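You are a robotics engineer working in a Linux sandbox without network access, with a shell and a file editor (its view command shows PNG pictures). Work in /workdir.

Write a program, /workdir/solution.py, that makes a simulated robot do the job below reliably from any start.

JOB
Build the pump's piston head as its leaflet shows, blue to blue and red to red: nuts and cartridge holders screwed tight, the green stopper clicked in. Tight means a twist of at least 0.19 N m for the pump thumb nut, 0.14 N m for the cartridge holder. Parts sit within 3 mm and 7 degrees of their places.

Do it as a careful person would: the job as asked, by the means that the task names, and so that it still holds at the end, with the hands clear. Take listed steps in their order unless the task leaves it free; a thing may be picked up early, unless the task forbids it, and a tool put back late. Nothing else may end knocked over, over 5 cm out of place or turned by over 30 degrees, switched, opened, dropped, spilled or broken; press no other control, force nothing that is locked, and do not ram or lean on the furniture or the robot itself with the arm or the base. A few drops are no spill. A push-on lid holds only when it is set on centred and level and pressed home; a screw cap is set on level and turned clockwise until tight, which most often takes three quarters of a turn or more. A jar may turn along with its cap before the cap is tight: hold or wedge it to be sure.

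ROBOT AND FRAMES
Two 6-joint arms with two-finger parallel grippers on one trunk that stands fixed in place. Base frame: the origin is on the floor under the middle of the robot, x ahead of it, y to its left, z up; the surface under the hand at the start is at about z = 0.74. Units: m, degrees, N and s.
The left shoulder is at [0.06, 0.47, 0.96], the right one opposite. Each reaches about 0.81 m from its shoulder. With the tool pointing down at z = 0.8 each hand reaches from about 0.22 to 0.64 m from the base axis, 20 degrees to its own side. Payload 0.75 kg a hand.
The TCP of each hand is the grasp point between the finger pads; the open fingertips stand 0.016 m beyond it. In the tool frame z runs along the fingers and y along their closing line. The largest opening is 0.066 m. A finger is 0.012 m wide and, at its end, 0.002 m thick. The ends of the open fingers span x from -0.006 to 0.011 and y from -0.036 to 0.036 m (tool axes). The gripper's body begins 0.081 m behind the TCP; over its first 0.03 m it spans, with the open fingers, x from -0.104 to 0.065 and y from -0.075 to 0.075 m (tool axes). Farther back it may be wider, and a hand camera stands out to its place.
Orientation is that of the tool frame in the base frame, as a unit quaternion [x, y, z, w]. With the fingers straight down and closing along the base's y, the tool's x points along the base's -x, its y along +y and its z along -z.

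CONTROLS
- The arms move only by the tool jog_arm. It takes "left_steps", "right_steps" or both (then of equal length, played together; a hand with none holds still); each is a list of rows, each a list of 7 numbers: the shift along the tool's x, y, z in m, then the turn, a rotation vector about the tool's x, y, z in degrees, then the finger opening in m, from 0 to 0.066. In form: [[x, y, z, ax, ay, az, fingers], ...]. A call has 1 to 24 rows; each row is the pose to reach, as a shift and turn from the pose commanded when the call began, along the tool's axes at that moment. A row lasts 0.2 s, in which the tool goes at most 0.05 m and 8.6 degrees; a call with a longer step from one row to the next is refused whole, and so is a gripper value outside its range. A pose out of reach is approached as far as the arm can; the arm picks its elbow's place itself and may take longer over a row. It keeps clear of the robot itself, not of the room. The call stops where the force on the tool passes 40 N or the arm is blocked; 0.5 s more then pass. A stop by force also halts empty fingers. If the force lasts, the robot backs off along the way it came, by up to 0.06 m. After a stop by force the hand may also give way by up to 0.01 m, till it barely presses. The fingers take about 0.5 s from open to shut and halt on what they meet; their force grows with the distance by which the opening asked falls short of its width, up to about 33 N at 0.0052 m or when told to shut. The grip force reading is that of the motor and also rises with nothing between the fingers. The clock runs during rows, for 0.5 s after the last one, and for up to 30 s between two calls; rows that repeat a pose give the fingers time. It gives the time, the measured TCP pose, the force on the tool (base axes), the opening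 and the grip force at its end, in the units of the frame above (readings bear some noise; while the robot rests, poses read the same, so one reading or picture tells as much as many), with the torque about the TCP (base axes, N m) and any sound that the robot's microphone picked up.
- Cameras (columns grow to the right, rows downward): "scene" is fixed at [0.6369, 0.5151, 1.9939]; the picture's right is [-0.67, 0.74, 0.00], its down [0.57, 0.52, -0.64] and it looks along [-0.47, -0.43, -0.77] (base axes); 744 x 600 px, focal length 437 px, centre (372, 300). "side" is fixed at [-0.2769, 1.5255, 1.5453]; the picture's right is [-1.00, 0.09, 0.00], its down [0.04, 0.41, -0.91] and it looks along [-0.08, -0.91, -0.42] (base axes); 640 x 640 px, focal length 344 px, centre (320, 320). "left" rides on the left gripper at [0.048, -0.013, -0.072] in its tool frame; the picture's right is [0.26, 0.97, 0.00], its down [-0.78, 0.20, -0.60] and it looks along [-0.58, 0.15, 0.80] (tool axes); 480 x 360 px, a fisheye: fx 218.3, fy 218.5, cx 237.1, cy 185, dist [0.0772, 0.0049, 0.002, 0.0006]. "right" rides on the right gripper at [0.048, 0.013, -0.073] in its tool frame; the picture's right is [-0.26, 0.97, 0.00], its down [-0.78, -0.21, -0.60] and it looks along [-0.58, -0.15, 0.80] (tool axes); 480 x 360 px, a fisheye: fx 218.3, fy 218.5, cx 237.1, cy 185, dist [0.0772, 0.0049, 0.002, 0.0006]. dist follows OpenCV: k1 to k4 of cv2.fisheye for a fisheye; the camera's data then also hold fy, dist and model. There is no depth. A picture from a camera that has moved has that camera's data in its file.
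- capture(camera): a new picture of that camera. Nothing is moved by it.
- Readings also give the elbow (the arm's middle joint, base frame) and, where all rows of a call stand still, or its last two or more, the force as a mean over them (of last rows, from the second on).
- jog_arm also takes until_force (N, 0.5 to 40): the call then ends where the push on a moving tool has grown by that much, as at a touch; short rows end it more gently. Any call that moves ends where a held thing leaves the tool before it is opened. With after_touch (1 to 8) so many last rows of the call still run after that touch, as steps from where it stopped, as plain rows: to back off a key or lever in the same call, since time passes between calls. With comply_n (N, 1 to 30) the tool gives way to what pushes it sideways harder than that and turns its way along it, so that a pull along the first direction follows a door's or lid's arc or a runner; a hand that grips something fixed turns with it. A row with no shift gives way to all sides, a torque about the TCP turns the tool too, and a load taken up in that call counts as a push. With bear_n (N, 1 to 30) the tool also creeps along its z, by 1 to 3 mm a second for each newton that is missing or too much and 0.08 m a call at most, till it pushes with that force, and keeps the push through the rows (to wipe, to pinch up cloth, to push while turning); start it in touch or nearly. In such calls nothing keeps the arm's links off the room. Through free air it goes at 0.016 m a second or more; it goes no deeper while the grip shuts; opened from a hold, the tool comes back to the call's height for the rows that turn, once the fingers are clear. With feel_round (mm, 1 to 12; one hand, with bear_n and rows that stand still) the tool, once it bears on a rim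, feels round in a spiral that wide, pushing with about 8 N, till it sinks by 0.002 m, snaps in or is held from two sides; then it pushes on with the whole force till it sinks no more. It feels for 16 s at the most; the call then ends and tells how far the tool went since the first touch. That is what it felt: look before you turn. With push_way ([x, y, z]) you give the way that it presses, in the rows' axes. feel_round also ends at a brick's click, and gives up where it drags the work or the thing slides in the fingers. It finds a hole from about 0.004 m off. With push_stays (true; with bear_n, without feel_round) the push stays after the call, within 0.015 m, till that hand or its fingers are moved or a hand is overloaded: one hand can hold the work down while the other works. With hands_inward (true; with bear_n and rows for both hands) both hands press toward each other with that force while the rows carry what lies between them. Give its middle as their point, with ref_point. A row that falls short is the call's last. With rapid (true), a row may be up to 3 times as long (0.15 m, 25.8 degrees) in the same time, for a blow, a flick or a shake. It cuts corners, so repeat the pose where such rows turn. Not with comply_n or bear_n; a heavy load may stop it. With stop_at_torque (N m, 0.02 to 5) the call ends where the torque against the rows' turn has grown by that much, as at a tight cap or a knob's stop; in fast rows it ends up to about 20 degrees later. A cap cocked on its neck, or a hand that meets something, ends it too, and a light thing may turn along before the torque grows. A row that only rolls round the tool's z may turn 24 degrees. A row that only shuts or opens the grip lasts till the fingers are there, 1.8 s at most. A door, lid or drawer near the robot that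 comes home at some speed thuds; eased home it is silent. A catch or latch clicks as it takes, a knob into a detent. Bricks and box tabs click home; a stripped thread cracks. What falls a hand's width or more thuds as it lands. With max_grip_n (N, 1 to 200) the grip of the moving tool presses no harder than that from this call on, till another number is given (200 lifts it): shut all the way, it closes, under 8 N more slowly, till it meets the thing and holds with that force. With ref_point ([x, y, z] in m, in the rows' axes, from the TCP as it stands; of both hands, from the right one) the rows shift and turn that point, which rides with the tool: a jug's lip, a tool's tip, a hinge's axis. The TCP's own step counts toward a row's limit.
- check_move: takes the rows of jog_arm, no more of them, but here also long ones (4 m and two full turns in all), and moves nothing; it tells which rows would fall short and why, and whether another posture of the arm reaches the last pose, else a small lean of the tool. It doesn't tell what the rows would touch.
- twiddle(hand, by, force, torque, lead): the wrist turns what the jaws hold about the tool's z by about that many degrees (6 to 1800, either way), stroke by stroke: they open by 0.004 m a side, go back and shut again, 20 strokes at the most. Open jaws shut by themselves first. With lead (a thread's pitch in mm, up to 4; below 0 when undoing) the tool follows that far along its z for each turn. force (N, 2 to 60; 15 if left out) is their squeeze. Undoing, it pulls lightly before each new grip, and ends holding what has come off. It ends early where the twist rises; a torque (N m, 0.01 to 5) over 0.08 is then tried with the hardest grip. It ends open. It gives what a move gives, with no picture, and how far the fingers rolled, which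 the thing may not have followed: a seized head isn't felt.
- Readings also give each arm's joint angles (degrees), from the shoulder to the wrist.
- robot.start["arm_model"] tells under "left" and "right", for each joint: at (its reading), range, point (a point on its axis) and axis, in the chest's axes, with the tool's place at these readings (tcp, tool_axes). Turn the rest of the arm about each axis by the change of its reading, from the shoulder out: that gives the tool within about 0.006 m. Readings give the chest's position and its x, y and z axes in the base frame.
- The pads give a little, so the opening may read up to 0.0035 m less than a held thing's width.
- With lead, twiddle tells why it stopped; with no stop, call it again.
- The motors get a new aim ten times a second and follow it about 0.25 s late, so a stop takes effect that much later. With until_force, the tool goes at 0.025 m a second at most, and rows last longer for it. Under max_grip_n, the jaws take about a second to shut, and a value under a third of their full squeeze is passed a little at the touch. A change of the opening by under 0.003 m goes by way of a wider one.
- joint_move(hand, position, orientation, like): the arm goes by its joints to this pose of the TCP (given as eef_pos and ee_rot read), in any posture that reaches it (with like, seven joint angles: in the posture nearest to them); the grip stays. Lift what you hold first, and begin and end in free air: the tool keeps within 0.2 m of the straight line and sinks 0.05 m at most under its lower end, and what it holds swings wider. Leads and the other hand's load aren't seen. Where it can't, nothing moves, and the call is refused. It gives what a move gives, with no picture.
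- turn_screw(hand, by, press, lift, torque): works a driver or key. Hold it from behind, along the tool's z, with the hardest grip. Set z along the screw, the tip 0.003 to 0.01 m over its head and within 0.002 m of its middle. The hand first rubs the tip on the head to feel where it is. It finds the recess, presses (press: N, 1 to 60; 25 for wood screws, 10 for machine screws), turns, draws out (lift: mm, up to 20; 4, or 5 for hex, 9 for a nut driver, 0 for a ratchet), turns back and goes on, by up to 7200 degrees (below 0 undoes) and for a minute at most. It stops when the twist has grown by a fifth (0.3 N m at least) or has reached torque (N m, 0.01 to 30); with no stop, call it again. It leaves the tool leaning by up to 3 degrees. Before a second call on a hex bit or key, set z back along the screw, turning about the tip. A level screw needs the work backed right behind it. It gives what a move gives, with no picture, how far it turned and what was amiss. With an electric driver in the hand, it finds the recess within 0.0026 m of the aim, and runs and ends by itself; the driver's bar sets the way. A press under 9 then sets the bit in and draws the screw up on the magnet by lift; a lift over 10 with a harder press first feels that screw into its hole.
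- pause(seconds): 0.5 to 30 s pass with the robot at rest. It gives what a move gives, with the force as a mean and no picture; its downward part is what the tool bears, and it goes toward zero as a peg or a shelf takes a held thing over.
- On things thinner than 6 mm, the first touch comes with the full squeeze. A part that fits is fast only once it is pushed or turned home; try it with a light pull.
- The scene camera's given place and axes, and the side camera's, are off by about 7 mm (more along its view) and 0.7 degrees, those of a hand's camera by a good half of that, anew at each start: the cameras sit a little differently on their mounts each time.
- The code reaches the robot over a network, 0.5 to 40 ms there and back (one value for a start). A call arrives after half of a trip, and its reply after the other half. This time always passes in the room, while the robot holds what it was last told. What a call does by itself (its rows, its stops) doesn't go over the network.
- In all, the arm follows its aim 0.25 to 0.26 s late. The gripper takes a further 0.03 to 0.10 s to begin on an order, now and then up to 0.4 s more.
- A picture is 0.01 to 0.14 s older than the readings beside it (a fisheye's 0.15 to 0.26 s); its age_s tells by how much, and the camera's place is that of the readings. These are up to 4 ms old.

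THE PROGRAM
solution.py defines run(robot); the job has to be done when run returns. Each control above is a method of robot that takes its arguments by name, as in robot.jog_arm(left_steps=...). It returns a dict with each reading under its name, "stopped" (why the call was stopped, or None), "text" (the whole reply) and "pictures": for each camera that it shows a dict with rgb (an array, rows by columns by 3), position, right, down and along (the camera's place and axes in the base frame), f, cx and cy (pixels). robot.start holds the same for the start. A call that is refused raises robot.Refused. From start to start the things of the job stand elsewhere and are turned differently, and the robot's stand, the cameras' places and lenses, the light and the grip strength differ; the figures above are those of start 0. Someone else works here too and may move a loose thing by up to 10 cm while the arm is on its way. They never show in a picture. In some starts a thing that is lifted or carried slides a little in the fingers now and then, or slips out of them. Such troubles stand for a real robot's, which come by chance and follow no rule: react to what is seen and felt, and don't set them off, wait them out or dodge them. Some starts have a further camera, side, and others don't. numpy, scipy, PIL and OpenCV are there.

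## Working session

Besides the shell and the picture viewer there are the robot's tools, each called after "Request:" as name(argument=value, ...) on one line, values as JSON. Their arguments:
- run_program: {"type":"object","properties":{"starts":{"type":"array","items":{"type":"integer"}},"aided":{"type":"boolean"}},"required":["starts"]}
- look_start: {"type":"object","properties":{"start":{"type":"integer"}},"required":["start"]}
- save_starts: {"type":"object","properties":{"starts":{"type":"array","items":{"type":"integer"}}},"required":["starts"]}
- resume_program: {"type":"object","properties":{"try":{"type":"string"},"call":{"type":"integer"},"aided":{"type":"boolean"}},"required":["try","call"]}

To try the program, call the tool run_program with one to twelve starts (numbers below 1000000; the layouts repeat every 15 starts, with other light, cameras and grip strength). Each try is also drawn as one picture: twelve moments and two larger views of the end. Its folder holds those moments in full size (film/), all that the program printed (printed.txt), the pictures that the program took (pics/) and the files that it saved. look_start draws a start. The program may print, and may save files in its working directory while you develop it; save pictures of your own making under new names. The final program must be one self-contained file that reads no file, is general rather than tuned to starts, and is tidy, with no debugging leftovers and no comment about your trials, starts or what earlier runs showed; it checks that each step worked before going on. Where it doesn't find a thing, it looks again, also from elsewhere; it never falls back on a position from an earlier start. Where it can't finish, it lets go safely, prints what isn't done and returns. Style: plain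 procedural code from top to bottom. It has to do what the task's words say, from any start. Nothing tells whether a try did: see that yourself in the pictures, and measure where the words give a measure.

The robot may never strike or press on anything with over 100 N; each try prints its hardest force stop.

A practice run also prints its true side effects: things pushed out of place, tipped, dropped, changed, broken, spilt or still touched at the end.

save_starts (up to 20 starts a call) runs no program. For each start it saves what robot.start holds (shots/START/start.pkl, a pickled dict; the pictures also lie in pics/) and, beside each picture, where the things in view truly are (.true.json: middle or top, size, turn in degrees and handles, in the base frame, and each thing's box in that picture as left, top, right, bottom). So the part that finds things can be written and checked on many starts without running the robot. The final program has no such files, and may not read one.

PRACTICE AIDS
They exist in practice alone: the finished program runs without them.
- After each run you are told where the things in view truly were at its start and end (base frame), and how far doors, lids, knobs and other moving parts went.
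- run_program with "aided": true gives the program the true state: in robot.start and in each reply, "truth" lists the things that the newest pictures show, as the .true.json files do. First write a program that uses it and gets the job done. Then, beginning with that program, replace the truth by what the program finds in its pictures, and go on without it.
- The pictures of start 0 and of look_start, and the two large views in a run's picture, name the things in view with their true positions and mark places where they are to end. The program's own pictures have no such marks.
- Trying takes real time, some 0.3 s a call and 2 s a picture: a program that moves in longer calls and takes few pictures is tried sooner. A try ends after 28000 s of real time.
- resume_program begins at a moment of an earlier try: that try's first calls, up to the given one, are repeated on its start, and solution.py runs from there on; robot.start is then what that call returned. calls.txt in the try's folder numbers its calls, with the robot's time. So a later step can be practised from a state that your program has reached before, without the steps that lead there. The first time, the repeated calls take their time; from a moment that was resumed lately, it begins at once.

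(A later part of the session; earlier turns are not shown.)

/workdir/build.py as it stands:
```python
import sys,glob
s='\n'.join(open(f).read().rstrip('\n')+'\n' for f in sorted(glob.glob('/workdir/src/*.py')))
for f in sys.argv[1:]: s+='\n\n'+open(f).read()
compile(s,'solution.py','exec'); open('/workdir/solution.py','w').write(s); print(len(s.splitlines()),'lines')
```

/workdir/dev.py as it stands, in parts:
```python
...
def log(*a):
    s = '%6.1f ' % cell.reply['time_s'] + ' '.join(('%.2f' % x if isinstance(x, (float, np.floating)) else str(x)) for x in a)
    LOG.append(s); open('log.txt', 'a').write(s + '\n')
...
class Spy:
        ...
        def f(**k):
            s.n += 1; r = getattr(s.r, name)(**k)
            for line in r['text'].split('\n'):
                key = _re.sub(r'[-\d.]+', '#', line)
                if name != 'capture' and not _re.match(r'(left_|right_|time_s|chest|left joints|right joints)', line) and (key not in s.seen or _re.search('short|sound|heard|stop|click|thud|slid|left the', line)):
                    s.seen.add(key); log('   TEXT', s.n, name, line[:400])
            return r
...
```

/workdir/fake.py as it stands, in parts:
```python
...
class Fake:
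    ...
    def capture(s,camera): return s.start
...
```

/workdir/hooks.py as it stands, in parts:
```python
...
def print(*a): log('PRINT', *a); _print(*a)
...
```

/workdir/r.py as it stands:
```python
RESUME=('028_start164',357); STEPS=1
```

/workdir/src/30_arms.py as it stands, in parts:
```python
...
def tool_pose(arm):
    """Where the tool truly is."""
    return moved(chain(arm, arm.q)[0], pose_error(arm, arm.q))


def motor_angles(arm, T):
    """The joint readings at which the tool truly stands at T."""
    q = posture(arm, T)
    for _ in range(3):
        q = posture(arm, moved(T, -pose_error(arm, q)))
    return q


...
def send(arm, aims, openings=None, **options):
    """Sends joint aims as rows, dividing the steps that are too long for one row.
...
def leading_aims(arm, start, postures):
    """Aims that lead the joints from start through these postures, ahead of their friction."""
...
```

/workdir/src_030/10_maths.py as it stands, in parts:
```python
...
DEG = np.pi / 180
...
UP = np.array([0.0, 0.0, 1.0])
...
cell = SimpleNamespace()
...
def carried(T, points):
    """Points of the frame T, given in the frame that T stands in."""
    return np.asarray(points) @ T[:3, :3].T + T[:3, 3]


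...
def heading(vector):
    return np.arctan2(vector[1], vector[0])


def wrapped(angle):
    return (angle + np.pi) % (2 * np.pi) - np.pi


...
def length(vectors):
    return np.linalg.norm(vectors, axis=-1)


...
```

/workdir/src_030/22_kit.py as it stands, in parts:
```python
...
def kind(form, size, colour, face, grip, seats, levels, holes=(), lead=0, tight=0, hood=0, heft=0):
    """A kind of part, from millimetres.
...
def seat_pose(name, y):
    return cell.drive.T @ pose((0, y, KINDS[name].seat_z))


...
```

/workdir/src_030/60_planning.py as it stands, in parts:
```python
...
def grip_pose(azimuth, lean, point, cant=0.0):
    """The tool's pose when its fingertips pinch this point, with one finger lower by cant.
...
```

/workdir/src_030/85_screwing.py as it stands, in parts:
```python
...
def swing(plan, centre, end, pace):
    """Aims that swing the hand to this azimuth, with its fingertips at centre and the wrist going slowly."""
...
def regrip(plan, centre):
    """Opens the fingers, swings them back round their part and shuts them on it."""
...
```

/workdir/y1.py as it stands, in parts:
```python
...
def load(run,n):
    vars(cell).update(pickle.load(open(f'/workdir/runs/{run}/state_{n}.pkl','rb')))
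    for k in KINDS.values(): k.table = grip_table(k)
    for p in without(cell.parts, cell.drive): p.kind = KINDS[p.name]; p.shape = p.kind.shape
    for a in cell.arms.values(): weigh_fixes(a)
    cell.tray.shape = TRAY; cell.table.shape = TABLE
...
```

```bash
cd /workdir; grep -A200 "FIT cartridge holder -" runs/030_start169/log.txt | grep "stroke\|STROKES\|gripped\|SEATED\|regrip" | cut -c1-150 | sed 's/ dq .*//; s/cam.*\[/[/' | head -60
```

```text
 961.5    gripped 33 N [-0.81 -0.52 -1.39 -0.2   0.32 -0.08] F [-0.8 -1.   8.1] w 24.8
 979.5   SEATED cartridge holder v77 [-0.    0.02  4.2   0.39 -0.33  0.  ]
 979.5 STROKES right 35.00 [100. -10.] lags [-0.02  0.18  0.11 -0.15]
 992.4   SEATED cartridge holder v78 [-0.05 -0.08  4.3   0.48 -0.31  0.  ]
 997.5     regrip [-0.94  1.99  2.41] [-14.2 -10.6   0.3]
1002.4    stroke quick 0.14 False tw 0.24 off [ 3.18 -0.62  1.29] turned 110 F [ -8.4 -16.1  -0.3] w 24.8
1007.0     regrip [-0.47  2.05  1.97] [-4.9 -2.9  0.1]
1011.6    stroke quick 0.14 False tw 0.21 off [ 3.42 -0.74  1.26] turned 110 F [ -9.6 -15.4  -1.1] w 24.6
1016.1     regrip [-0.79  3.02  2.45] [-13.3  -8.5   0.2]
1021.1    stroke quick 0.14 False tw 0.25 off [ 3.94 -1.15  1.76] turned 110 F [ -5.5 -12.6  -0.9] w 24.8
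1025.7     regrip [-0.86  3.01  2.88] [-12.7  -8.7   0.2]
1030.3    stroke quick 0.14 False tw 0.24 off [ 3.93 -1.24  2.14] turned 110 F [ -4.7 -13.3  -1.4] w 24.8
1034.8     regrip [-0.62  2.72  2.95] [-14.4  -9.3   1. ]
1039.8    stroke quick 0.14 False tw 0.23 off [ 3.75 -1.25  2.18] turned 110 F [ -7.4 -15.6   0.5] w 24.8
1044.4     regrip [-0.59  2.58  2.66] [-13.1  -9.    0.4]
1049.8    stroke quick 0.14 False tw 0.25 off [ 3.62 -1.3   2.02] turned 110 F [ -5.2 -11.9   0.3] w 24.8
1054.3     regrip [-0.75  2.92  2.4 ] [-14.4 -10.5  -0.6]
1060.5    stroke quick 0.14 False tw 0.25 off [ 3.78 -1.27  1.16] turned 110 F [ -7.  -14.2   0.4] w 24.8
1065.1     regrip [-0.79  2.84  2.23] [-14.6  -8.2   0.1]
1070.8    stroke quick 0.14 False tw 0.23 off [ 3.68 -1.19  1.58] turned 110 F [ -6.9 -13.9  -0.5] w 25.1
1075.4     regrip [-0.87  2.63  2.28] [-15.2 -10.    0.4]
1080.4    stroke quick 0.14 False tw 0.26 off [ 3.62 -1.09  1.63] turned 110 F [ -7.4 -14.6   0. ] w 24.8
1085.0     regrip [-0.79  3.37  2.5 ] [-13.5 -10.1   0.3]
1090.8    stroke quick 0.14 False tw 0.46 off [ 1.98 -0.98  2.09] turned 109 F [ -9.5 -16.5  -0.5] w 24.8
1095.3     regrip [-0.84  2.45  1.9 ] [-15.9 -10.4  -0.3]
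1096.4    stroke quick 0.14 True tw -0.25 off [-0.18  0.    1.96] turned 7 F [-11.6  -9.4  -1.8] w 24.8
1098.8     regrip [-1.1   3.38 -1.94] [-7.6 -6.2  1.7]
1106.6    stroke slow 0.24 False tw 0.32 off [ 2.26  2.46 -2.48] turned 53 F [ 8.5  7.3 -2.4] w 25.3
1109.8     regrip [-1.48  4.76 -1.59] [2.9 2.4 4.8]
1118.4    stroke slow 0.20 False tw 0.29 off [ 2.24  2.03 -2.52] turned 53 F [ 5.4  3.3 -5.7] w 25.3
1121.5     regrip [-1.46  4.35 -2.54] [5.7 3.8 5.2]
1130.2    stroke slow 0.16 False tw 0.27 off [ 2.62  2.44 -2.78] turned 53 F [ 5.6  3.8 -3.5] w 25.3
1133.5     regrip [-1.52  4.7  -2.7 ] [-1.  -0.4  3. ]
1134.5    stroke quick 0.14 True tw -0.21 off [-1.53  4.96 -2.43] turned 2 F [-8.  -3.7 -4.1] w 25.3
1136.9     regrip [-1.04  2.37 -2.11] [-7.9 -4.4  1. ]
1145.1    stroke slow 0.24 False tw 0.36 off [ 0.73  0.63 -2.82] turned 53 F [ 5.3  4.7 -1.8] w 25.3
1148.2     regrip [-1.02  2.31 -2.24] [3.  3.2 4. ]
1157.3    stroke slow 0.20 False tw 0.33 off [ 0.53  0.47 -2.7 ] turned 53 F [ 1.2  0.6 -4.7] w 25.3
1160.4     regrip [-1.    1.54 -2.86] [-16.  -10.4  -0.1]
1162.7    stroke slow 0.16 True tw -0.03 off [-0.43  2.07 -3.55] turned 5 F [ 0.4  0.5 -0.4] w 25.1
1169.2   SEATED cartridge holder v79 [ 0.05 -0.13 -0.17  0.47 -0.48  0.  ]
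1177.2    gripped 33 N [ 0.48 -0.    0.6   0.46  0.12  0.1 ] F [-5.7 -1.4  2.3] w 13.6
1191.1   SEATED stopper v83 [-0.07 -0.14 -0.2   0.35 -0.1   0.  ]
```

```bash
cd /workdir; for r in runs/02[2348]_* runs/030*; do echo -n "$(grep -m1 gripped $r/log.txt | awk '{print $3}') $(basename $r): "; grep "stroke slow" $r/log.txt | sed 's/.*slow \([0-9.]*\) \(.\).* tw \([-0-9.]*\) .*turned \([-0-9]*\) .*/\1\2@\4/; s/^0\.//' | tr '\n' ' '; echo; done | sort -n | head -24 | cut -c1-170
```

```text
20 023_start85: 29T@24 29T@24 24T@1 24F@54 20T@28 
21 022_start73: 29T@28 29T@39 24F@55 20T@5 24T@7 
21 030_start168: 
22 028_start151: 29T@14 29F@54 25T@4 24F@55 20T@9 24T@24 
22 028_start155: 29F@54 25T@5 29T@5 24T@6 24F@55 20T@20 
22 030_start176: 
23 024_start104: 29T@40 29T@39 24T@10 24T@26 
23 028_start150: 29T@42 29T@29 24F@55 20F@55 16T@9 24T@43 
24 023_start89: 29T@31 29T@11 24T@8 24T@11 
24 030_start171: 29T@21 29T@27 24T@24 24T@7 
24 030_start178: 29T@4 29T@29 24F@55 20T@37 24T@12 
25 022_start66: 29T@14 29T@38 24T@23 24T@16 
25 022_start67: 29T@1 29T@5 24T@28 24T@4 
25 023_start83: 29T@25 29T@19 24T@1 24T@9 
25 030_start166: 29T@53 29T@33 24F@54 20T@10 24T@15 
25 030_start174: 29T@32 29F@52 25T@41 24F@54 20T@0 24T@42 
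26 023_start75: 29T@31 29T@6 24T@7 24T@44 
26 023_start77: 29T@13 29T@10 24T@9 24T@1 
26 024_start93: 29T@38 29T@39 24T@47 24F@57 20T@2 
26 024_start95: 29F@54 25T@10 29T@32 24T@15 24F@55 20T@19 
26 030_start173: 29T@23 29T@25 24T@29 24T@18 
27 028_start160: 29F@55 25T@30 29F@55 25F@55 21T@26 24F@57 20T@7 24T@26 
27 030_start179: 29T@23 29T@27 24F@54 20T@1 24T@10 
28 022_start65: 29T@11 29T@30 24F@55 20T@11 24T@6 
```

```bash
cd /workdir; python3 -c "
import json
th=json.load(open('shots/1/pics/000_scene.true.json'))['things']
print([t for t in th if 'holder' in t['name']][0])"; grep -B1 " FIT \(thumb\|cartridge h\)" runs/023_start85/log.txt | grep -v "^--" | tr '\n' ' '; grep -l "truth" *.py | tr '\n' ' '
cat > gauge.py <<'EOF'
def true_yaw(part):
    r = cell.robot.capture(camera='scene'); th = r['truth']
    th = th['things'] if isinstance(th, dict) and 'things' in th else th
    c = carried(part.T, (0, 0, part.kind.height / 2))
    th = [t for t in th if part.name in t['name'] and length(np.array(t['centre']) - c) < 0.03]
    return [(t['yaw'], t['centre'][2]) for t in th]
_stroke_g = stroke
def stroke(plan, centre, pace, twist):
    if pace > 5 * DEG: return _stroke_g(plan, centre, 8 * DEG, 0.08)
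    part = plan.arm.load; log('GAUGE first', true_yaw(part))
    for t in (0.04, 0.08, 0.11, 0.14, 0.17, 0.2, 0.24, 0.29, 0.35, 0.45):
        r = _stroke_g(plan, centre, pace, t); log('GAUGE', t, r, true_yaw(part))
        if not r and t < 0.12: return False
    return True
EOF
```

```text
{'name': 'cartridge holder', 'centre': [0.273, -0.117, 0.759], 'size': [0.026, 0.026, 0.038], 'yaw': -117.0, 'tilt': 0, 'foot_top_z': [0.74, 0.778], 'box': [545, 322, 553, 333]}
 512.5 STATE 401  512.5 FIT thumb nut 0.06  757.0 STATE 476  757.0 FIT thumb nut -0.06 1068.4 STATE 593 1068.4 FIT cartridge holder 0.03 1235.1 STATE 662 1235.1 FIT cartridge holder -0.03 base1.py cheat.py chk.py data.py fake.py id1.py off.py t2.py t3.py t4.py t5.py t7.py 
```

```bash
cd /workdir; echo "RESUME=('023_start85',476); STEPS=5" > r.py; python3 build.py dev.py hooks.py gauge.py r.py
```

```text
1967 lines
```

Request:
resume_program(try="023_start85", call=476, aided=true)

```text
start 85: the program ran to its end; ended at 1680 s after 340 calls; force stops 0; side effects: none; picture: runs/032_start85/film.png
truly, at the start (base frame, m): pump piston middle [0.49, 0.3, 0.78], turned -90.0 degrees; guide bush middle [0.365, -0.001, 0.752], turned -118.0 degrees; wash seal middle [0.397, 0.249, 0.75], turned 85.0 degrees; piston seal middle [0.632, 0.397, 0.744], turned 40.0 degrees; pump piston middle [0.49, 0.25, 0.78], turned -90.0 degrees; guide bush middle [0.313, -0.174, 0.746], turned 135.0 degrees; wash seal middle [0.52, 0.176, 0.75], turned 77.0 degrees; piston seal middle [0.412, 0.385, 0.744], turned 109.0 degrees; wash housing middle [0.59, 0.225, 0.761], turned -90.0 degrees; pump head middle [0.59, -0.225, 0.767], turned -90.0 degrees; inlet check cartridge middle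 [0.358, -0.242, 0.762], turned -28.0 degrees; outlet check cartridge middle [0.717, -0.262, 0.756], turned 17.0 degrees; pump thumb nut middle [0.408, 0.199, 0.754], turned 10.0 degrees; cartridge holder middle [0.382, -0.111, 0.765], turned -70.0 degrees; pump thumb nut middle [0.365, 0.297, 0.754], turned -80.0 degrees; cartridge holder middle [0.464, -0.269, 0.765], turned 135.0 degrees
truly, at the end (base frame, m): wash housing middle [0.555, 0.001, 0.811], turned -90.0 degrees; pump head middle [0.556, 0.001, 0.847], turned -90.0 degrees; outlet check cartridge middle [0.555, -0.024, 0.866], turned 54.0 degrees; pump thumb nut middle [0.555, 0.064, 0.868], turned -69.0 degrees; cartridge holder middle [0.555, 0.026, 0.879], turned -51.0 degrees; pump thumb nut middle [0.555, -0.062, 0.868], turned -22.0 degrees; cartridge holder middle [0.556, -0.024, 0.879], turned 68.0 degrees; purge stopper middle [0.528, -0.188, 0.776], turned 119.0 degrees
The piston head is built.
```

```bash
cd /workdir; grep "GAUGE\|STROKES\|stroke slow\|gripped" runs/032_start85/log.txt | sed 's/.*stroke slow.* tw \([-0-9.]*\) .*turned \([-0-9]*\) .*/(tw \1 hand \2)/; s/.*GAUGE//; s/.*\(gripped ..\).*/\1/; s/lags.*//' | tr '\n' ' ' | sed 's/gripped/\ngripped/g; s/(tw/\n (tw/g'
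```

```text
gripped 20  784.5 STROKES right 45.00 [100. -20.]   first [(-2.0, 0.868)] 
 (tw -0.33 hand -0)  0.04 True [(-2.0, 0.868)] 
 (tw -0.29 hand 1)  0.08 True [(-2.0, 0.868)] 
 (tw -0.37 hand 5)  0.11 True [(-2.0, 0.868)] 
 (tw -0.33 hand 5)  0.14 True [(-2.0, 0.868)] 
 (tw -0.28 hand 34)  0.17 True [(-4.0, 0.868)] 
 (tw -0.33 hand 6)  0.20 True [(-5.0, 0.868)] 
 (tw 0.26 hand 54)  0.24 False [(-19.0, 0.868)] 
 (tw 0.20 hand 55)  0.29 False [(-20.0, 0.868)] 
 (tw 0.24 hand 55)  0.35 False [(-21.0, 0.868)] 
 (tw 0.14 hand 55)  0.45 False [(-23.0, 0.868)] 
gripped 20 
gripped 20 
gripped 20 1194.0 STROKES left 45.00 [ 10. -90.]   first [(-48.0, 0.879)] 
 (tw -0.48 hand 1)  0.04 True [(-49.0, 0.879)] 
 (tw -0.40 hand 1)  0.08 True [(-50.0, 0.879)] 
 (tw 0.29 hand 55)  0.11 False [(-51.0, 0.879)]  first [(-51.0, 0.879)] 
 (tw -0.48 hand 2)  0.04 True [(-50.0, 0.879)] 
 (tw -0.28 hand 5)  0.08 True [(-50.0, 0.879)] 
 (tw -0.27 hand 7)  0.11 True [(-51.0, 0.879)] 
 (tw -0.41 hand 5)  0.14 True [(-50.0, 0.879)] 
 (tw -0.25 hand 7)  0.17 True [(-51.0, 0.879)] 
 (tw -0.25 hand 34)  0.20 True [(-50.0, 0.879)] 
 (tw -0.21 hand 30)  0.24 True [(-50.0, 0.879)] 
 (tw -0.19 hand 20)  0.29 True [(-51.0, 0.879)] 
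 (tw 0.31 hand 55)  0.35 False [(-51.0, 0.879)] 
 (tw 0.32 hand 55)  0.45 False [(-51.0, 0.879)] 
gripped 20 1452.8 STROKES right 40.00 [90.  0.]   first [(76.0, 0.879)] 
 (tw -0.34 hand 0)  0.04 True [(76.0, 0.879)] 
 (tw -0.31 hand 5)  0.08 True [(73.0, 0.879)] 
 (tw -0.40 hand 5)  0.11 True [(73.0, 0.879)] 
 (tw 0.29 hand 55)  0.14 False [(68.0, 0.879)] 
 (tw -0.26 hand 12)  0.17 True [(68.0, 0.879)] 
 (tw -0.17 hand 39)  0.20 True [(68.0, 0.879)] 
 (tw -0.13 hand 38)  0.24 True [(68.0, 0.879)] 
 (tw 0.29 hand 55)  0.29 False [(67.0, 0.879)] 
 (tw 0.26 hand 55)  0.35 False [(67.0, 0.879)] 
 (tw 0.26 hand 55)  0.45 False [(67.0, 0.879)] 
```

```bash
cd /workdir; grep -B1 " FIT \(thumb\|cartridge h\)" runs/030_start174/log.txt | grep STATE | tr '\n' ' '; grep STROKES runs/030_start174/log.txt | cut -c1-60
cat > gauge2.py <<'EOF'
def true_yaw(part):
    th = cell.reply['truth']; th = th['things'] if isinstance(th, dict) and 'things' in th else th
    c = carried(seat_pose(*cell.step), (0, 0, part.kind.height / 2))
    return [t['yaw'] for t in th if part.name in t['name'] and length(np.array(t['centre']) - c) < 0.02][0]
_stroke_g = stroke
def stroke(plan, centre, pace, twist):
    if pace < 5 * DEG: return True
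    arm = plan.arm; part = arm.load; y0 = y = true_yaw(part); total = 0; log('GAUGE engaged', y0)
    home = carried(seat_pose(*cell.step), part.kind.grip_height * UP); gap = (centre - home)[2]
    full = 2160 if part.name == 'thumb nut' else 1080
    def track():
        nonlocal y, total
        n = true_yaw(part); total += (y - n + 20) % 360 - 20; y = n
    at = lambda: home + max(gap - total / 360 * part.kind.lead, 0) * UP
    while total < full - 45:
        regrip(plan, at()); f = swing(plan, at(), max(plan.azimuths[-1], plan.azimuths[0] - (full - 30 - total) * DEG), 16 * DEG)[:23]
        before = total
        try: send(arm, f + f[-1:], rapid=True, stop_at_torque=0.1)
        except Trouble: track(); log('GAUGE early stop', total); break
        track()
    for k in range(2):
        regrip(plan, at()); out = []
        for a in np.arange(3, min(100, (plan.azimuths[0] - plan.azimuths[-1]) / DEG), 3 + 2 * k):
            send(arm, leading_aims(arm, motor_angles(arm, grip_pose(plan.azimuths[0] - (a - 3) * DEG, plan.lean, at())), [motor_angles(arm, grip_pose(plan.azimuths[0] - a * DEG, plan.lean, at()))])); track()
            T = tool_pose(arm); F = np.array(cell.reply[arm.hand + '_contact_force']); tq = np.array(cell.reply[arm.hand + '_ft_torque'])
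            out.append('%.0f:%.0f:%.0f/%.0f' % (wrapped(plan.azimuths[0] - heading(T[:3, 1]) + np.pi / 2) / DEG, total - full, 100 * (tq[2] + np.cross(T[:3, 3] - home, F)[2]), -100 * tq @ T[:3, 2]))
        log('GAUGE', *out)
    return True
EOF
N=$(grep -B1 " FIT thumb nut -" runs/030_start174/log.txt | grep STATE | awk '{print $3}'); echo "RESUME=('030_start174',$N); STEPS=5" > r.py; cat r.py; python3 build.py dev.py hooks.py gauge2.py r.py
```

```text
 316.2 STATE 233  559.3 STATE 306  757.9 STATE 399  924.1 STATE 453  337.6 STROKES left 35.00 [  10. -100.] lags [-0.01 -0.16 -0
 582.7 STROKES right 0.00 [ 170. -120.] lags [ 0.12  0.3  -0
 778.1 STROKES right 45.00 [110. -20.] lags [ 0.12  0.36 -0.
 946.7 STROKES right 25.00 [110. -30.] lags [ 0.12  0.32 -0.
RESUME=('030_start174',306); STEPS=5
1981 lines
```

Request:
resume_program(try="030_start174", call=306, aided=true)

```text
start 174: the program ran to its end; ended at 1310 s after 494 calls; force stops 1, the hardest at 40 N; side effects: none; picture: runs/033_start174/film.png
truly, at the start (base frame, m): pump piston middle [0.44, 0.25, 0.78], turned -90.0 degrees; guide bush middle [0.324, -0.042, 0.752], turned -18.0 degrees; wash seal middle [0.505, 0.221, 0.75], turned 79.0 degrees; piston seal middle [0.349, 0.164, 0.75], turned 83.0 degrees; pump piston middle [0.44, 0.2, 0.78], turned -90.0 degrees; guide bush middle [0.418, -0.171, 0.752], turned 93.0 degrees; wash seal middle [0.31, 0.275, 0.75], turned 117.0 degrees; piston seal middle [0.425, -0.027, 0.75], turned 105.0 degrees; wash housing middle [0.521, 0.101, 0.761], turned -1.0 degrees; pump head middle [0.54, -0.275, 0.767], turned -90.0 degrees; inlet check cartridge middle [0.264, -0.103, 0.756], turned -6.0 degrees; outlet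 check cartridge middle [0.463, -0.17, 0.762], turned -179.0 degrees; pump thumb nut middle [0.327, -0.257, 0.754], turned -18.0 degrees; cartridge holder middle [0.376, -0.094, 0.765], turned -73.0 degrees; pump thumb nut middle [0.375, -0.372, 0.754], turned 165.0 degrees; cartridge holder middle [0.404, -0.215, 0.765], turned -70.0 degrees
truly, at the end (base frame, m): pump piston middle [0.506, -0.078, 0.808], turned 167.0 degrees; pump piston middle [0.508, -0.029, 0.808], turned -151.0 degrees; wash housing middle [0.507, -0.054, 0.811], turned -92.0 degrees; pump head middle [0.507, -0.053, 0.847], turned -92.0 degrees; inlet check cartridge middle [0.264, -0.103, 0.756], turned -6.0 degrees; outlet check cartridge middle [0.463, -0.17, 0.762], turned -179.0 degrees; pump thumb nut middle [0.51, 0.009, 0.868], turned -134.0 degrees; cartridge holder middle [0.376, -0.094, 0.765], turned -74.0 degrees; pump thumb nut middle [0.504, -0.116, 0.868], turned 86.0 degrees; cartridge holder middle [0.404, -0.215, 0.765], turned -70.0 degrees; purge stopper middle [0.276, -0.19, 0.77], turned -140.0 degrees
Looking again, as a move was stopped in row 1 (right hand): the force on the tool passed its limit at 40 N (the readings are from after the stop); the commanded pose is now the measured one.
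Looking again, as the thumb nut does not get tight.
Looking again, as the thumb nut does not get tight.
Looking again, as the thumb nut does not get tight.
Looking again, as the thumb nut does not get tight.
Looking again, as the thumb nut does not get tight.
Looking again, as the thumb nut does not get tight.
Gave up, as the thumb nut does not get tight. Not done: thumb nut, inlet cartridge, outlet cartridge, cartridge holder, cartridge holder, stopper.
```

```bash
cd /workdir; grep "GAUGE\|STROKES\|Error" runs/033_start174/log.txt | sed 's/lags.*//'
```

```text
 582.9 STROKES right 0.00 [ 170. -120.] 
 605.9 GAUGE engaged 154.00
 727.7 GAUGE 3:-35:11/7 6:-32:11/5 9:-29:9/3 12:-26:8/2 15:-23:8/4 18:-20:12/5 21:-17:10/3 24:-14:13/5 27:-11:11/3 30:-8:9/4 33:-5:6/4 36:-2:9/7 39:1:5/3 42:4:10/3 45:7:8/4 48:10:4/2 51:13:5/3 54:16:6/5 57:19:11/8 60:22:13/10 62:24:12/10 66:27:12/12 68:30:16/13 71:33:20/17 74:36:20/17 77:39:22/20 80:41:24/22 83:44:29/27 86:47:28/25 89:49:32/29 92:52:35/35 95:54:39/35 97:57:40/37
 793.2 STROKES right 0.00 [ 170. -120.] 
 819.4 GAUGE engaged 92.00
 824.1 GAUGE early stop 1.00
 853.2 GAUGE 2:-2160:-6/2 5:-2160:26/7 7:-2160:15/4 10:-2160:36/19 13:-2159:28/26 16:-2159:22/30 19:-2159:19/28 22:-2159:23/31 25:-2159:21/28 27:-2159:37/23 31:-2159:-7/-5 34:-2159:25/11 37:-2159:8/9 40:-2159:-26/11 43:-2159:27/17 45:-2159:32/26 48:-2159:-1/16 51:-2159:36/30 54:-2159:13/26 57:-2159:40/31 60:-2159:36/34 62:-2159:6/33 66:-2159:42/33 69:-2159:40/35 71:-2159:42/36 74:-2159:18/44 77:-2159:10/40 80:-2159:5/41 83:-2158:14/41 86:-2158:7/45 89:-2158:2/45 92:-2158:5/45 95:-2157:2/41
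 873.4 GAUGE 2:-2157:9/8 7:-2157:8/2 12:-2157:21/14 15:-2157:48/41 20:-2155:49/40 26:-2155:37/34 30:-2155:34/29 36:-2155:30/26 42:-2155:16/2 46:-2155:19/15 51:-2155:17/22 55:-2155:39/39 61:-2155:36/26 66:-2155:-13/9 71:-2155:4/22 75:-2155:19/39 80:-2155:34/37 85:-2155:36/40 90:-2155:30/34 95:-2155:8/37
 925.0 STROKES right 0.00 [ 170. -120.] 
 995.6 STROKES right 0.00 [ 170. -120.] 
1066.0 STROKES right 0.00 [ 170. -120.] 
1137.3 STROKES right 0.00 [ 170. -120.] 
1209.1 STROKES right 0.00 [ 170. -120.] 
1280.5 STROKES right 0.00 [ 170. -120.] 
```

```bash
cd /workdir && cat src/85_screwing.py && cat src/22_kit.py && python3 build.py && python3 chk.py
```

```text
# ---------------------------------------------------------------- screwing

def swing(plan, centre, end, pace):
    """Aims that swing the hand to this azimuth, with its fingertips at centre and the wrist going slowly."""
    arm = plan.arm
    start = wrapped(heading(tool_pose(arm)[:3, 1]) - np.pi / 2)
    count = 1 + int(abs(end - start) * max(1 / pace, HAND * np.sin(plan.lean) / 0.018))
    shares = np.r_[1:count, count - 0.45, count - 0.15, count] / count
    return leading_aims(arm, arm.q, [motor_angles(arm, grip_pose(start + share * (end - start), plan.lean, centre))
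                                     for share in shares])


def regrip(plan, centre):
    """Opens the fingers, swings them back round their part and shuts them on it."""
    arm = plan.arm
    arm.way = np.zeros(6)
    rest = arm.q - joint_lag(arm, arm.q, arm.way)
    back = swing(plan, centre + MM * UP, plan.azimuths[0], 20 * DEG)
    send(arm, [rest] * 2 + back + back[-1:] * 2, [arm.width + 0.012] * (len(back) + 3) + [arm.width - 0.01], rapid=True)
    check_grip(arm)


def stroke(plan, centre, pace, twist):
    """Grips the part anew and turns it clockwise, by pace in each row. Tells whether this twist stopped it."""
    regrip(plan, centre)
    forth = swing(plan, centre, plan.azimuths[-1], pace)[:23]
    try:
        send(plan.arm, forth + forth[-1:], rapid=True, stop_at_torque=twist)
    except Trouble:
        if "torque" not in str(cell.reply["stopped"]):
            raise
        return True
    return False


def screw_down(part, seat):
    """Runs a part down its thread with quick strokes, then tightens it slowly.

    It is tightened beyond the twist that is asked for, as far as the fingers hold on it.
    """
    plan = plan_strokes(part, seat)
    arm, kind = plan.arm, part.kind
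    advance = kind.lead * (plan.azimuths[0] - plan.azimuths[-1]) / (2 * np.pi)
    home = carried(seat, kind.grip_height * UP)
    first, middle, last = (grip_pose(azimuth, plan.lean, home) for azimuth in np.linspace(*plan.azimuths[[0, -1]], 3))
    park(cell.arms[OTHER[arm.hand]])
    arm.asked, arm.width = kind.grip_width + 0.016, kind.grip_width
    for end in (last, first):
        travel(arm, end, 0.025)
        look(arm)
    stops = 0
    for _ in range(25):
        arm.asked = kind.grip_width + 0.016
        travel(arm, middle, 0.04)
        see_seated(arm, part, seat)
        gap = max((part.T - seat)[2, 3], 0)
        if stops and gap < (1.2 + 0.6 * stops) * MM:
            return
        if stops == 3 or perched(part, seat):
            break
        reach_down(arm, shifted(middle, gap * UP))
        arm.load, arm.hold = part, inverse(tool_pose(arm)) @ part.T
        bias = 0.0
        for count in range(int((gap + 1.5 * MM) / advance)):
            rise = max(gap - count * advance, 0)
            centre = home + (rise - bias) * UP
            if stroke(plan, centre, 16 * DEG, kind.tight) and any(
                    stroke(plan, centre, 2.5 * DEG, kind.tight + margin) for margin in (0.1, 0.06, 0.02)):
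                stops += 1
                break
            miss = carried(tool_pose(arm), TIP) - carried(last, TIP) - rise * UP
            if length(miss[:2]) > 5 * MM:
                break
            bias = np.clip(bias + 0.4 * miss[2], -4 * MM, 4 * MM)
        arm.load = None
        set_grip(arm, kind.grip_width + 0.012)
        if not arm.aim_known:
            guess_aim(arm)
        lift(arm, 0.03)
    raise Trouble(f"the {part.name} does not get tight")

# ---------------------------------------------------------------- the kit

# The tray's frame stands on its floor under the middle of the drive block; y points to the blue side.
TRAY_FLOOR, TABLE_TOP = 0.746, 0.740
TRAY_LOW, TRAY_HIGH = np.array([-210, -349.5]) * MM, np.array([108.7, 349.5]) * MM
TRAY_COLOUR = (0.44, 0.58, 0.52)
STANDS = [(-80.6, -49.3, 234.4, 315.6, 0, 17.5), (-78.5, -51.3, -243.3, -166.3, 0, 11.2),
          (-75.2, -54.4, -300.1, -279.4, 0, 9.1)]
FIXTURES = shape(filling=STANDS + [(-52, 52, -92, 92, 0, 130)])
TRAY = shape(
    boxes=STANDS, outline=[(-210, 108.7, -349.5, 349.5, -6, 2.4)],
    filling=[(-210, 108.7, -349.5, 349.5, -6, 0), (-210, -205, -349.5, 349.5, -6, 2.4),
             (104, 108.7, -349.5, 349.5, -6, 2.4), (-210, 108.7, -349.5, -345, -6, 2.4),
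             (-210, 108.7, 345, 349.5, -6, 2.4)],
    rings=[((-64.9, -229.8, 11.2), 6.2, 2), ((-64.9, -179.8, 11.2), 6.2, 2), ((-64.8, -289.7, 9.1), 3.1, 2)],
    lines=[((-189, -60, 0.3), (-189, 60, 0.3))] + [((-206, y, 0.3), (-189, y, 0.3)) for y in (-60, 60)])
DRIVE = shape(boxes=[(-25.1, 25.1, -78, 78, 12, 49.4)], outline=[(-51.3, 51.3, -91.8, 91.8, 0, 15)],
              filling=[(-52, 52, -92, 92, 0, 13)], lathes=[(0, y, [(2.85, 49.4), (2.85, 124), (1, 127)]) for y in (-63, 63)],
              rings=mirrored(((0, 25, 49.4), 7.9, 2), ((-41.1, 25, 15), 7.8, 2)))
# The label and the stands, which are as pale as steel.
PALE_SPOTS = shape(filling=[(-210, -185, -65, 65, 0, 20)] + [(*stand[:5], 40) for stand in STANDS])
TABLE = shape(filling=[(-2000, 2000, -2000, 2000, -200, -6)])
PISTON_STANDS = np.array([(-65, 250), (-65, 300)]) * MM
LEAFLET = shape(filling=[(0, 20, -210, 210, -10, 297)],
                lines=[((0, -210, z), (0, 210, z)) for z in (0, 297)] + [((0, y, 0), (0, y, 297)) for y in (-210, 210)])
TRUNK = SimpleNamespace(T=np.eye(4), shape=shape(filling=[(-200, 186, -650, 650, 700, 840)]))

PISTON = turned([(7.9, 0), (7.9, 25.5), (4, 25.5), (4, 66), (2.5, 68)], [(7.9, 0), (7.9, 25.5), (3.2, 67.5)])
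NUT = turned([(8, 0), (8, 4.9), (12.7, 4.9), (12.7, 16.7)], [(12.7, 4.9), (12.7, 16.7), (3, 16.7)])
CARTRIDGE = turned([(5.9, 0), (5.9, 27.5), (3, 27.5), (3, 31.5)], [(5.7, 0.7), (5.9, 27.5), (3, 31.5)])
HOLDER = turned([(12.9, 0), (12.9, 37.1)], [(12.9, 0.4), (12.9, 37.1), (11.6, 38), (1.7, 37.9)])
STOPPER = turned([(2.8, 0), (3.3, 7.4), (4.7, 7.4), (4.7, 38), (7.3, 38), (7.3, 58.4)],
                 [(2.8, 0), (4.7, 7.4), (7.3, 38), (7.3, 58.4), (5.8, 59.7)])
HOUSING = shape(boxes=[(-25.1, 25.1, -78, 78, 0, 29.7)],
                rings=mirrored(((0, 25, 29.7), 4.1, 2), ((0, 63, 29.7), 3.1, 2)))
HEAD = shape(boxes=[(-25.1, 25.1, -78, 78, 0, 33.5)], lathes=[(0, y, [(8, 33.5), (8, 41.5)]) for y in (-25, 25)],
             rings=[((0, 0, 33.5), 2.9, 2)] + mirrored(((0, 63, 33.5), 2.9, 2), ((0, 25, 41.2), 5.8, 2),
                                                      ((-18.5, 25, 33.5), 3.9, 2), ((-25.1, 25, 17.6), 6.3, 0)))


# Colours as ranges of hue in degrees, saturation and value, with the table's grey as white.
BRASS, ORANGE = ((31, 62), (0.33, 1), (0.4, 2)), ((13, 31), (0.38, 1), (0.5, 2))
TAN, TEAL = ((27, 52), (0.18, 0.55), (0.5, 2)), ((176, 198), (0.36, 1), (0.25, 2))
BLUE, RED = ((208, 240), (0.33, 1), (0.2, 2)), ((-14, 13), (0.3, 1), (0.2, 2))
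GREEN, BLACK = ((110, 140), (0.36, 1), (0.2, 2)), ((175, 480), (0, 0.3), (0, 0.6))
WHITE, STEEL = ((0, 360), (0, 0.18), (1.02, 3)), ((0, 360), (0, 0.18), (0.52, 3))


def kind(form, size, colour, face, grip, seats, levels, holes=(), lead=0, tight=0, hood=0, heft=0):
    """A kind of part, from millimetres.

    size: width, height and, of a block, length; face: the height at which its colour shows best;
    grip: height and width where the fingertips hold it; seats: y of its places on the drive block;
    levels: the height of its foot where it meets its guide, where it may be let go and when it is home;
    holes: y of the dark holes by which a pale part is told from the table;
    lead: the pitch of its thread; tight: the twist in N m at which that is tight;
    hood: how far it passes loosely over another part before it meets its guide;
    heft: the share that its weight adds to an arm's sag.
    """
    width, height, long = np.array([*size, 0][:3]) * MM
    entry_z, release_z, seat_z = np.array(levels) * MM
    return SimpleNamespace(shape=form, radius=width / 2, height=height, long=long, colour=colour, face=face * MM,
                           grip_height=grip[0] * MM, grip_width=grip[1] * MM, seats=np.array(seats) * MM,
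                           seat_z=seat_z, entry=entry_z - seat_z, release=release_z - seat_z,
                           holes=np.array(holes) * MM, lead=lead * MM, tight=tight, hood=hood * MM, heft=heft)


# In the leaflet's order.
KINDS = {
    "piston": kind(PISTON, (16, 68), STEEL, 25, (50, 8), (25, -25), (49.4, 28, 28), heft=0.05),
    "guide bush": kind(collar(12, 12), (24, 12), BRASS, 12, (6, 24), (25, -25), (96, 78, 53.7), heft=0.04),
    "wash seal": kind(collar(10, 9), (20, 9), BLACK, 9, (4.5, 20), (25, -25), (96, 80, 65.7)),
    "wash housing": kind(HOUSING, (50, 30, 156), WHITE, 30, (15, 50), (0,), (127, 49.4, 49.4),
                         holes=(-63, -25, 25, 63), heft=0.3),
    "piston seal": kind(collar(10, 9), (20, 9), ORANGE, 9, (4.5, 20), (25, -25), (96, 85, 79.4)),
    "pump head": kind(HEAD, (50, 42, 156), TAN, 33, (18, 50), (0,), (127, 80, 80), heft=0.37),
    "thumb nut": kind(NUT, (26, 17), TEAL, 15, (9, 26), (63, -63), (127, 119.7, 114), lead=1, tight=0.19),
    "inlet cartridge": kind(CARTRIDGE, (12, 32), BLUE, 12, (21, 12), (25,), (122, 104, 104)),
    "outlet cartridge": kind(CARTRIDGE, (12, 32), RED, 12, (21, 12), (-25,), (122, 104, 104)),
    "cartridge holder": kind(HOLDER, (26, 38), STEEL, 38, (24, 26), (25, -25), (122, 118.3, 114),
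                             holes=(0,), lead=1.5, tight=0.14, hood=14, heft=0.13),
    "stopper": kind(STOPPER, (15, 60), GREEN, 49, (48, 15), (0,), (114, 106, 106)),
}


def seat_pose(name, y):
    return cell.drive.T @ pose((0, y, KINDS[name].seat_z))


def plan_grid(low, high, pitch):
    """Places (x, y) of a map with x down its rows."""
    return np.dstack(np.meshgrid(*(np.arange(a, b, pitch) for a, b in zip(low, high)), indexing="ij"))


def on_tray(places):
    return ((places > TRAY_LOW) & (places < TRAY_HIGH)).all(-1)


def stand_heights(places):
    """The height of the stand at or close to each place; zero where there is none."""
    return np.max([top * MM * (np.abs(places / MM - ((x0 + x1) / 2, (y0 + y1) / 2))
                               < ((x1 - x0) / 2 + 5, (y1 - y0) / 2 + 15)).all(-1) for x0, x1, y0, y1, _, top in STANDS], 0)


def floor_points(places, height=0.0):
    """Points at this height over the tray's floor or the table, for places (x, y) in the tray's frame."""
    levels = height + np.where(on_tray(places), 0, TABLE_TOP - TRAY_FLOOR)
    return carried(cell.tray.T, np.concatenate([places, levels[..., None]], -1))
1802 lines
unused sight
attrs never read set()
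long lines [(209, 125), (293, 123), (368, 122), (809, 121), (874, 121), (923, 124), (945, 123), (1272, 123), (1330, 121)]
[]
```

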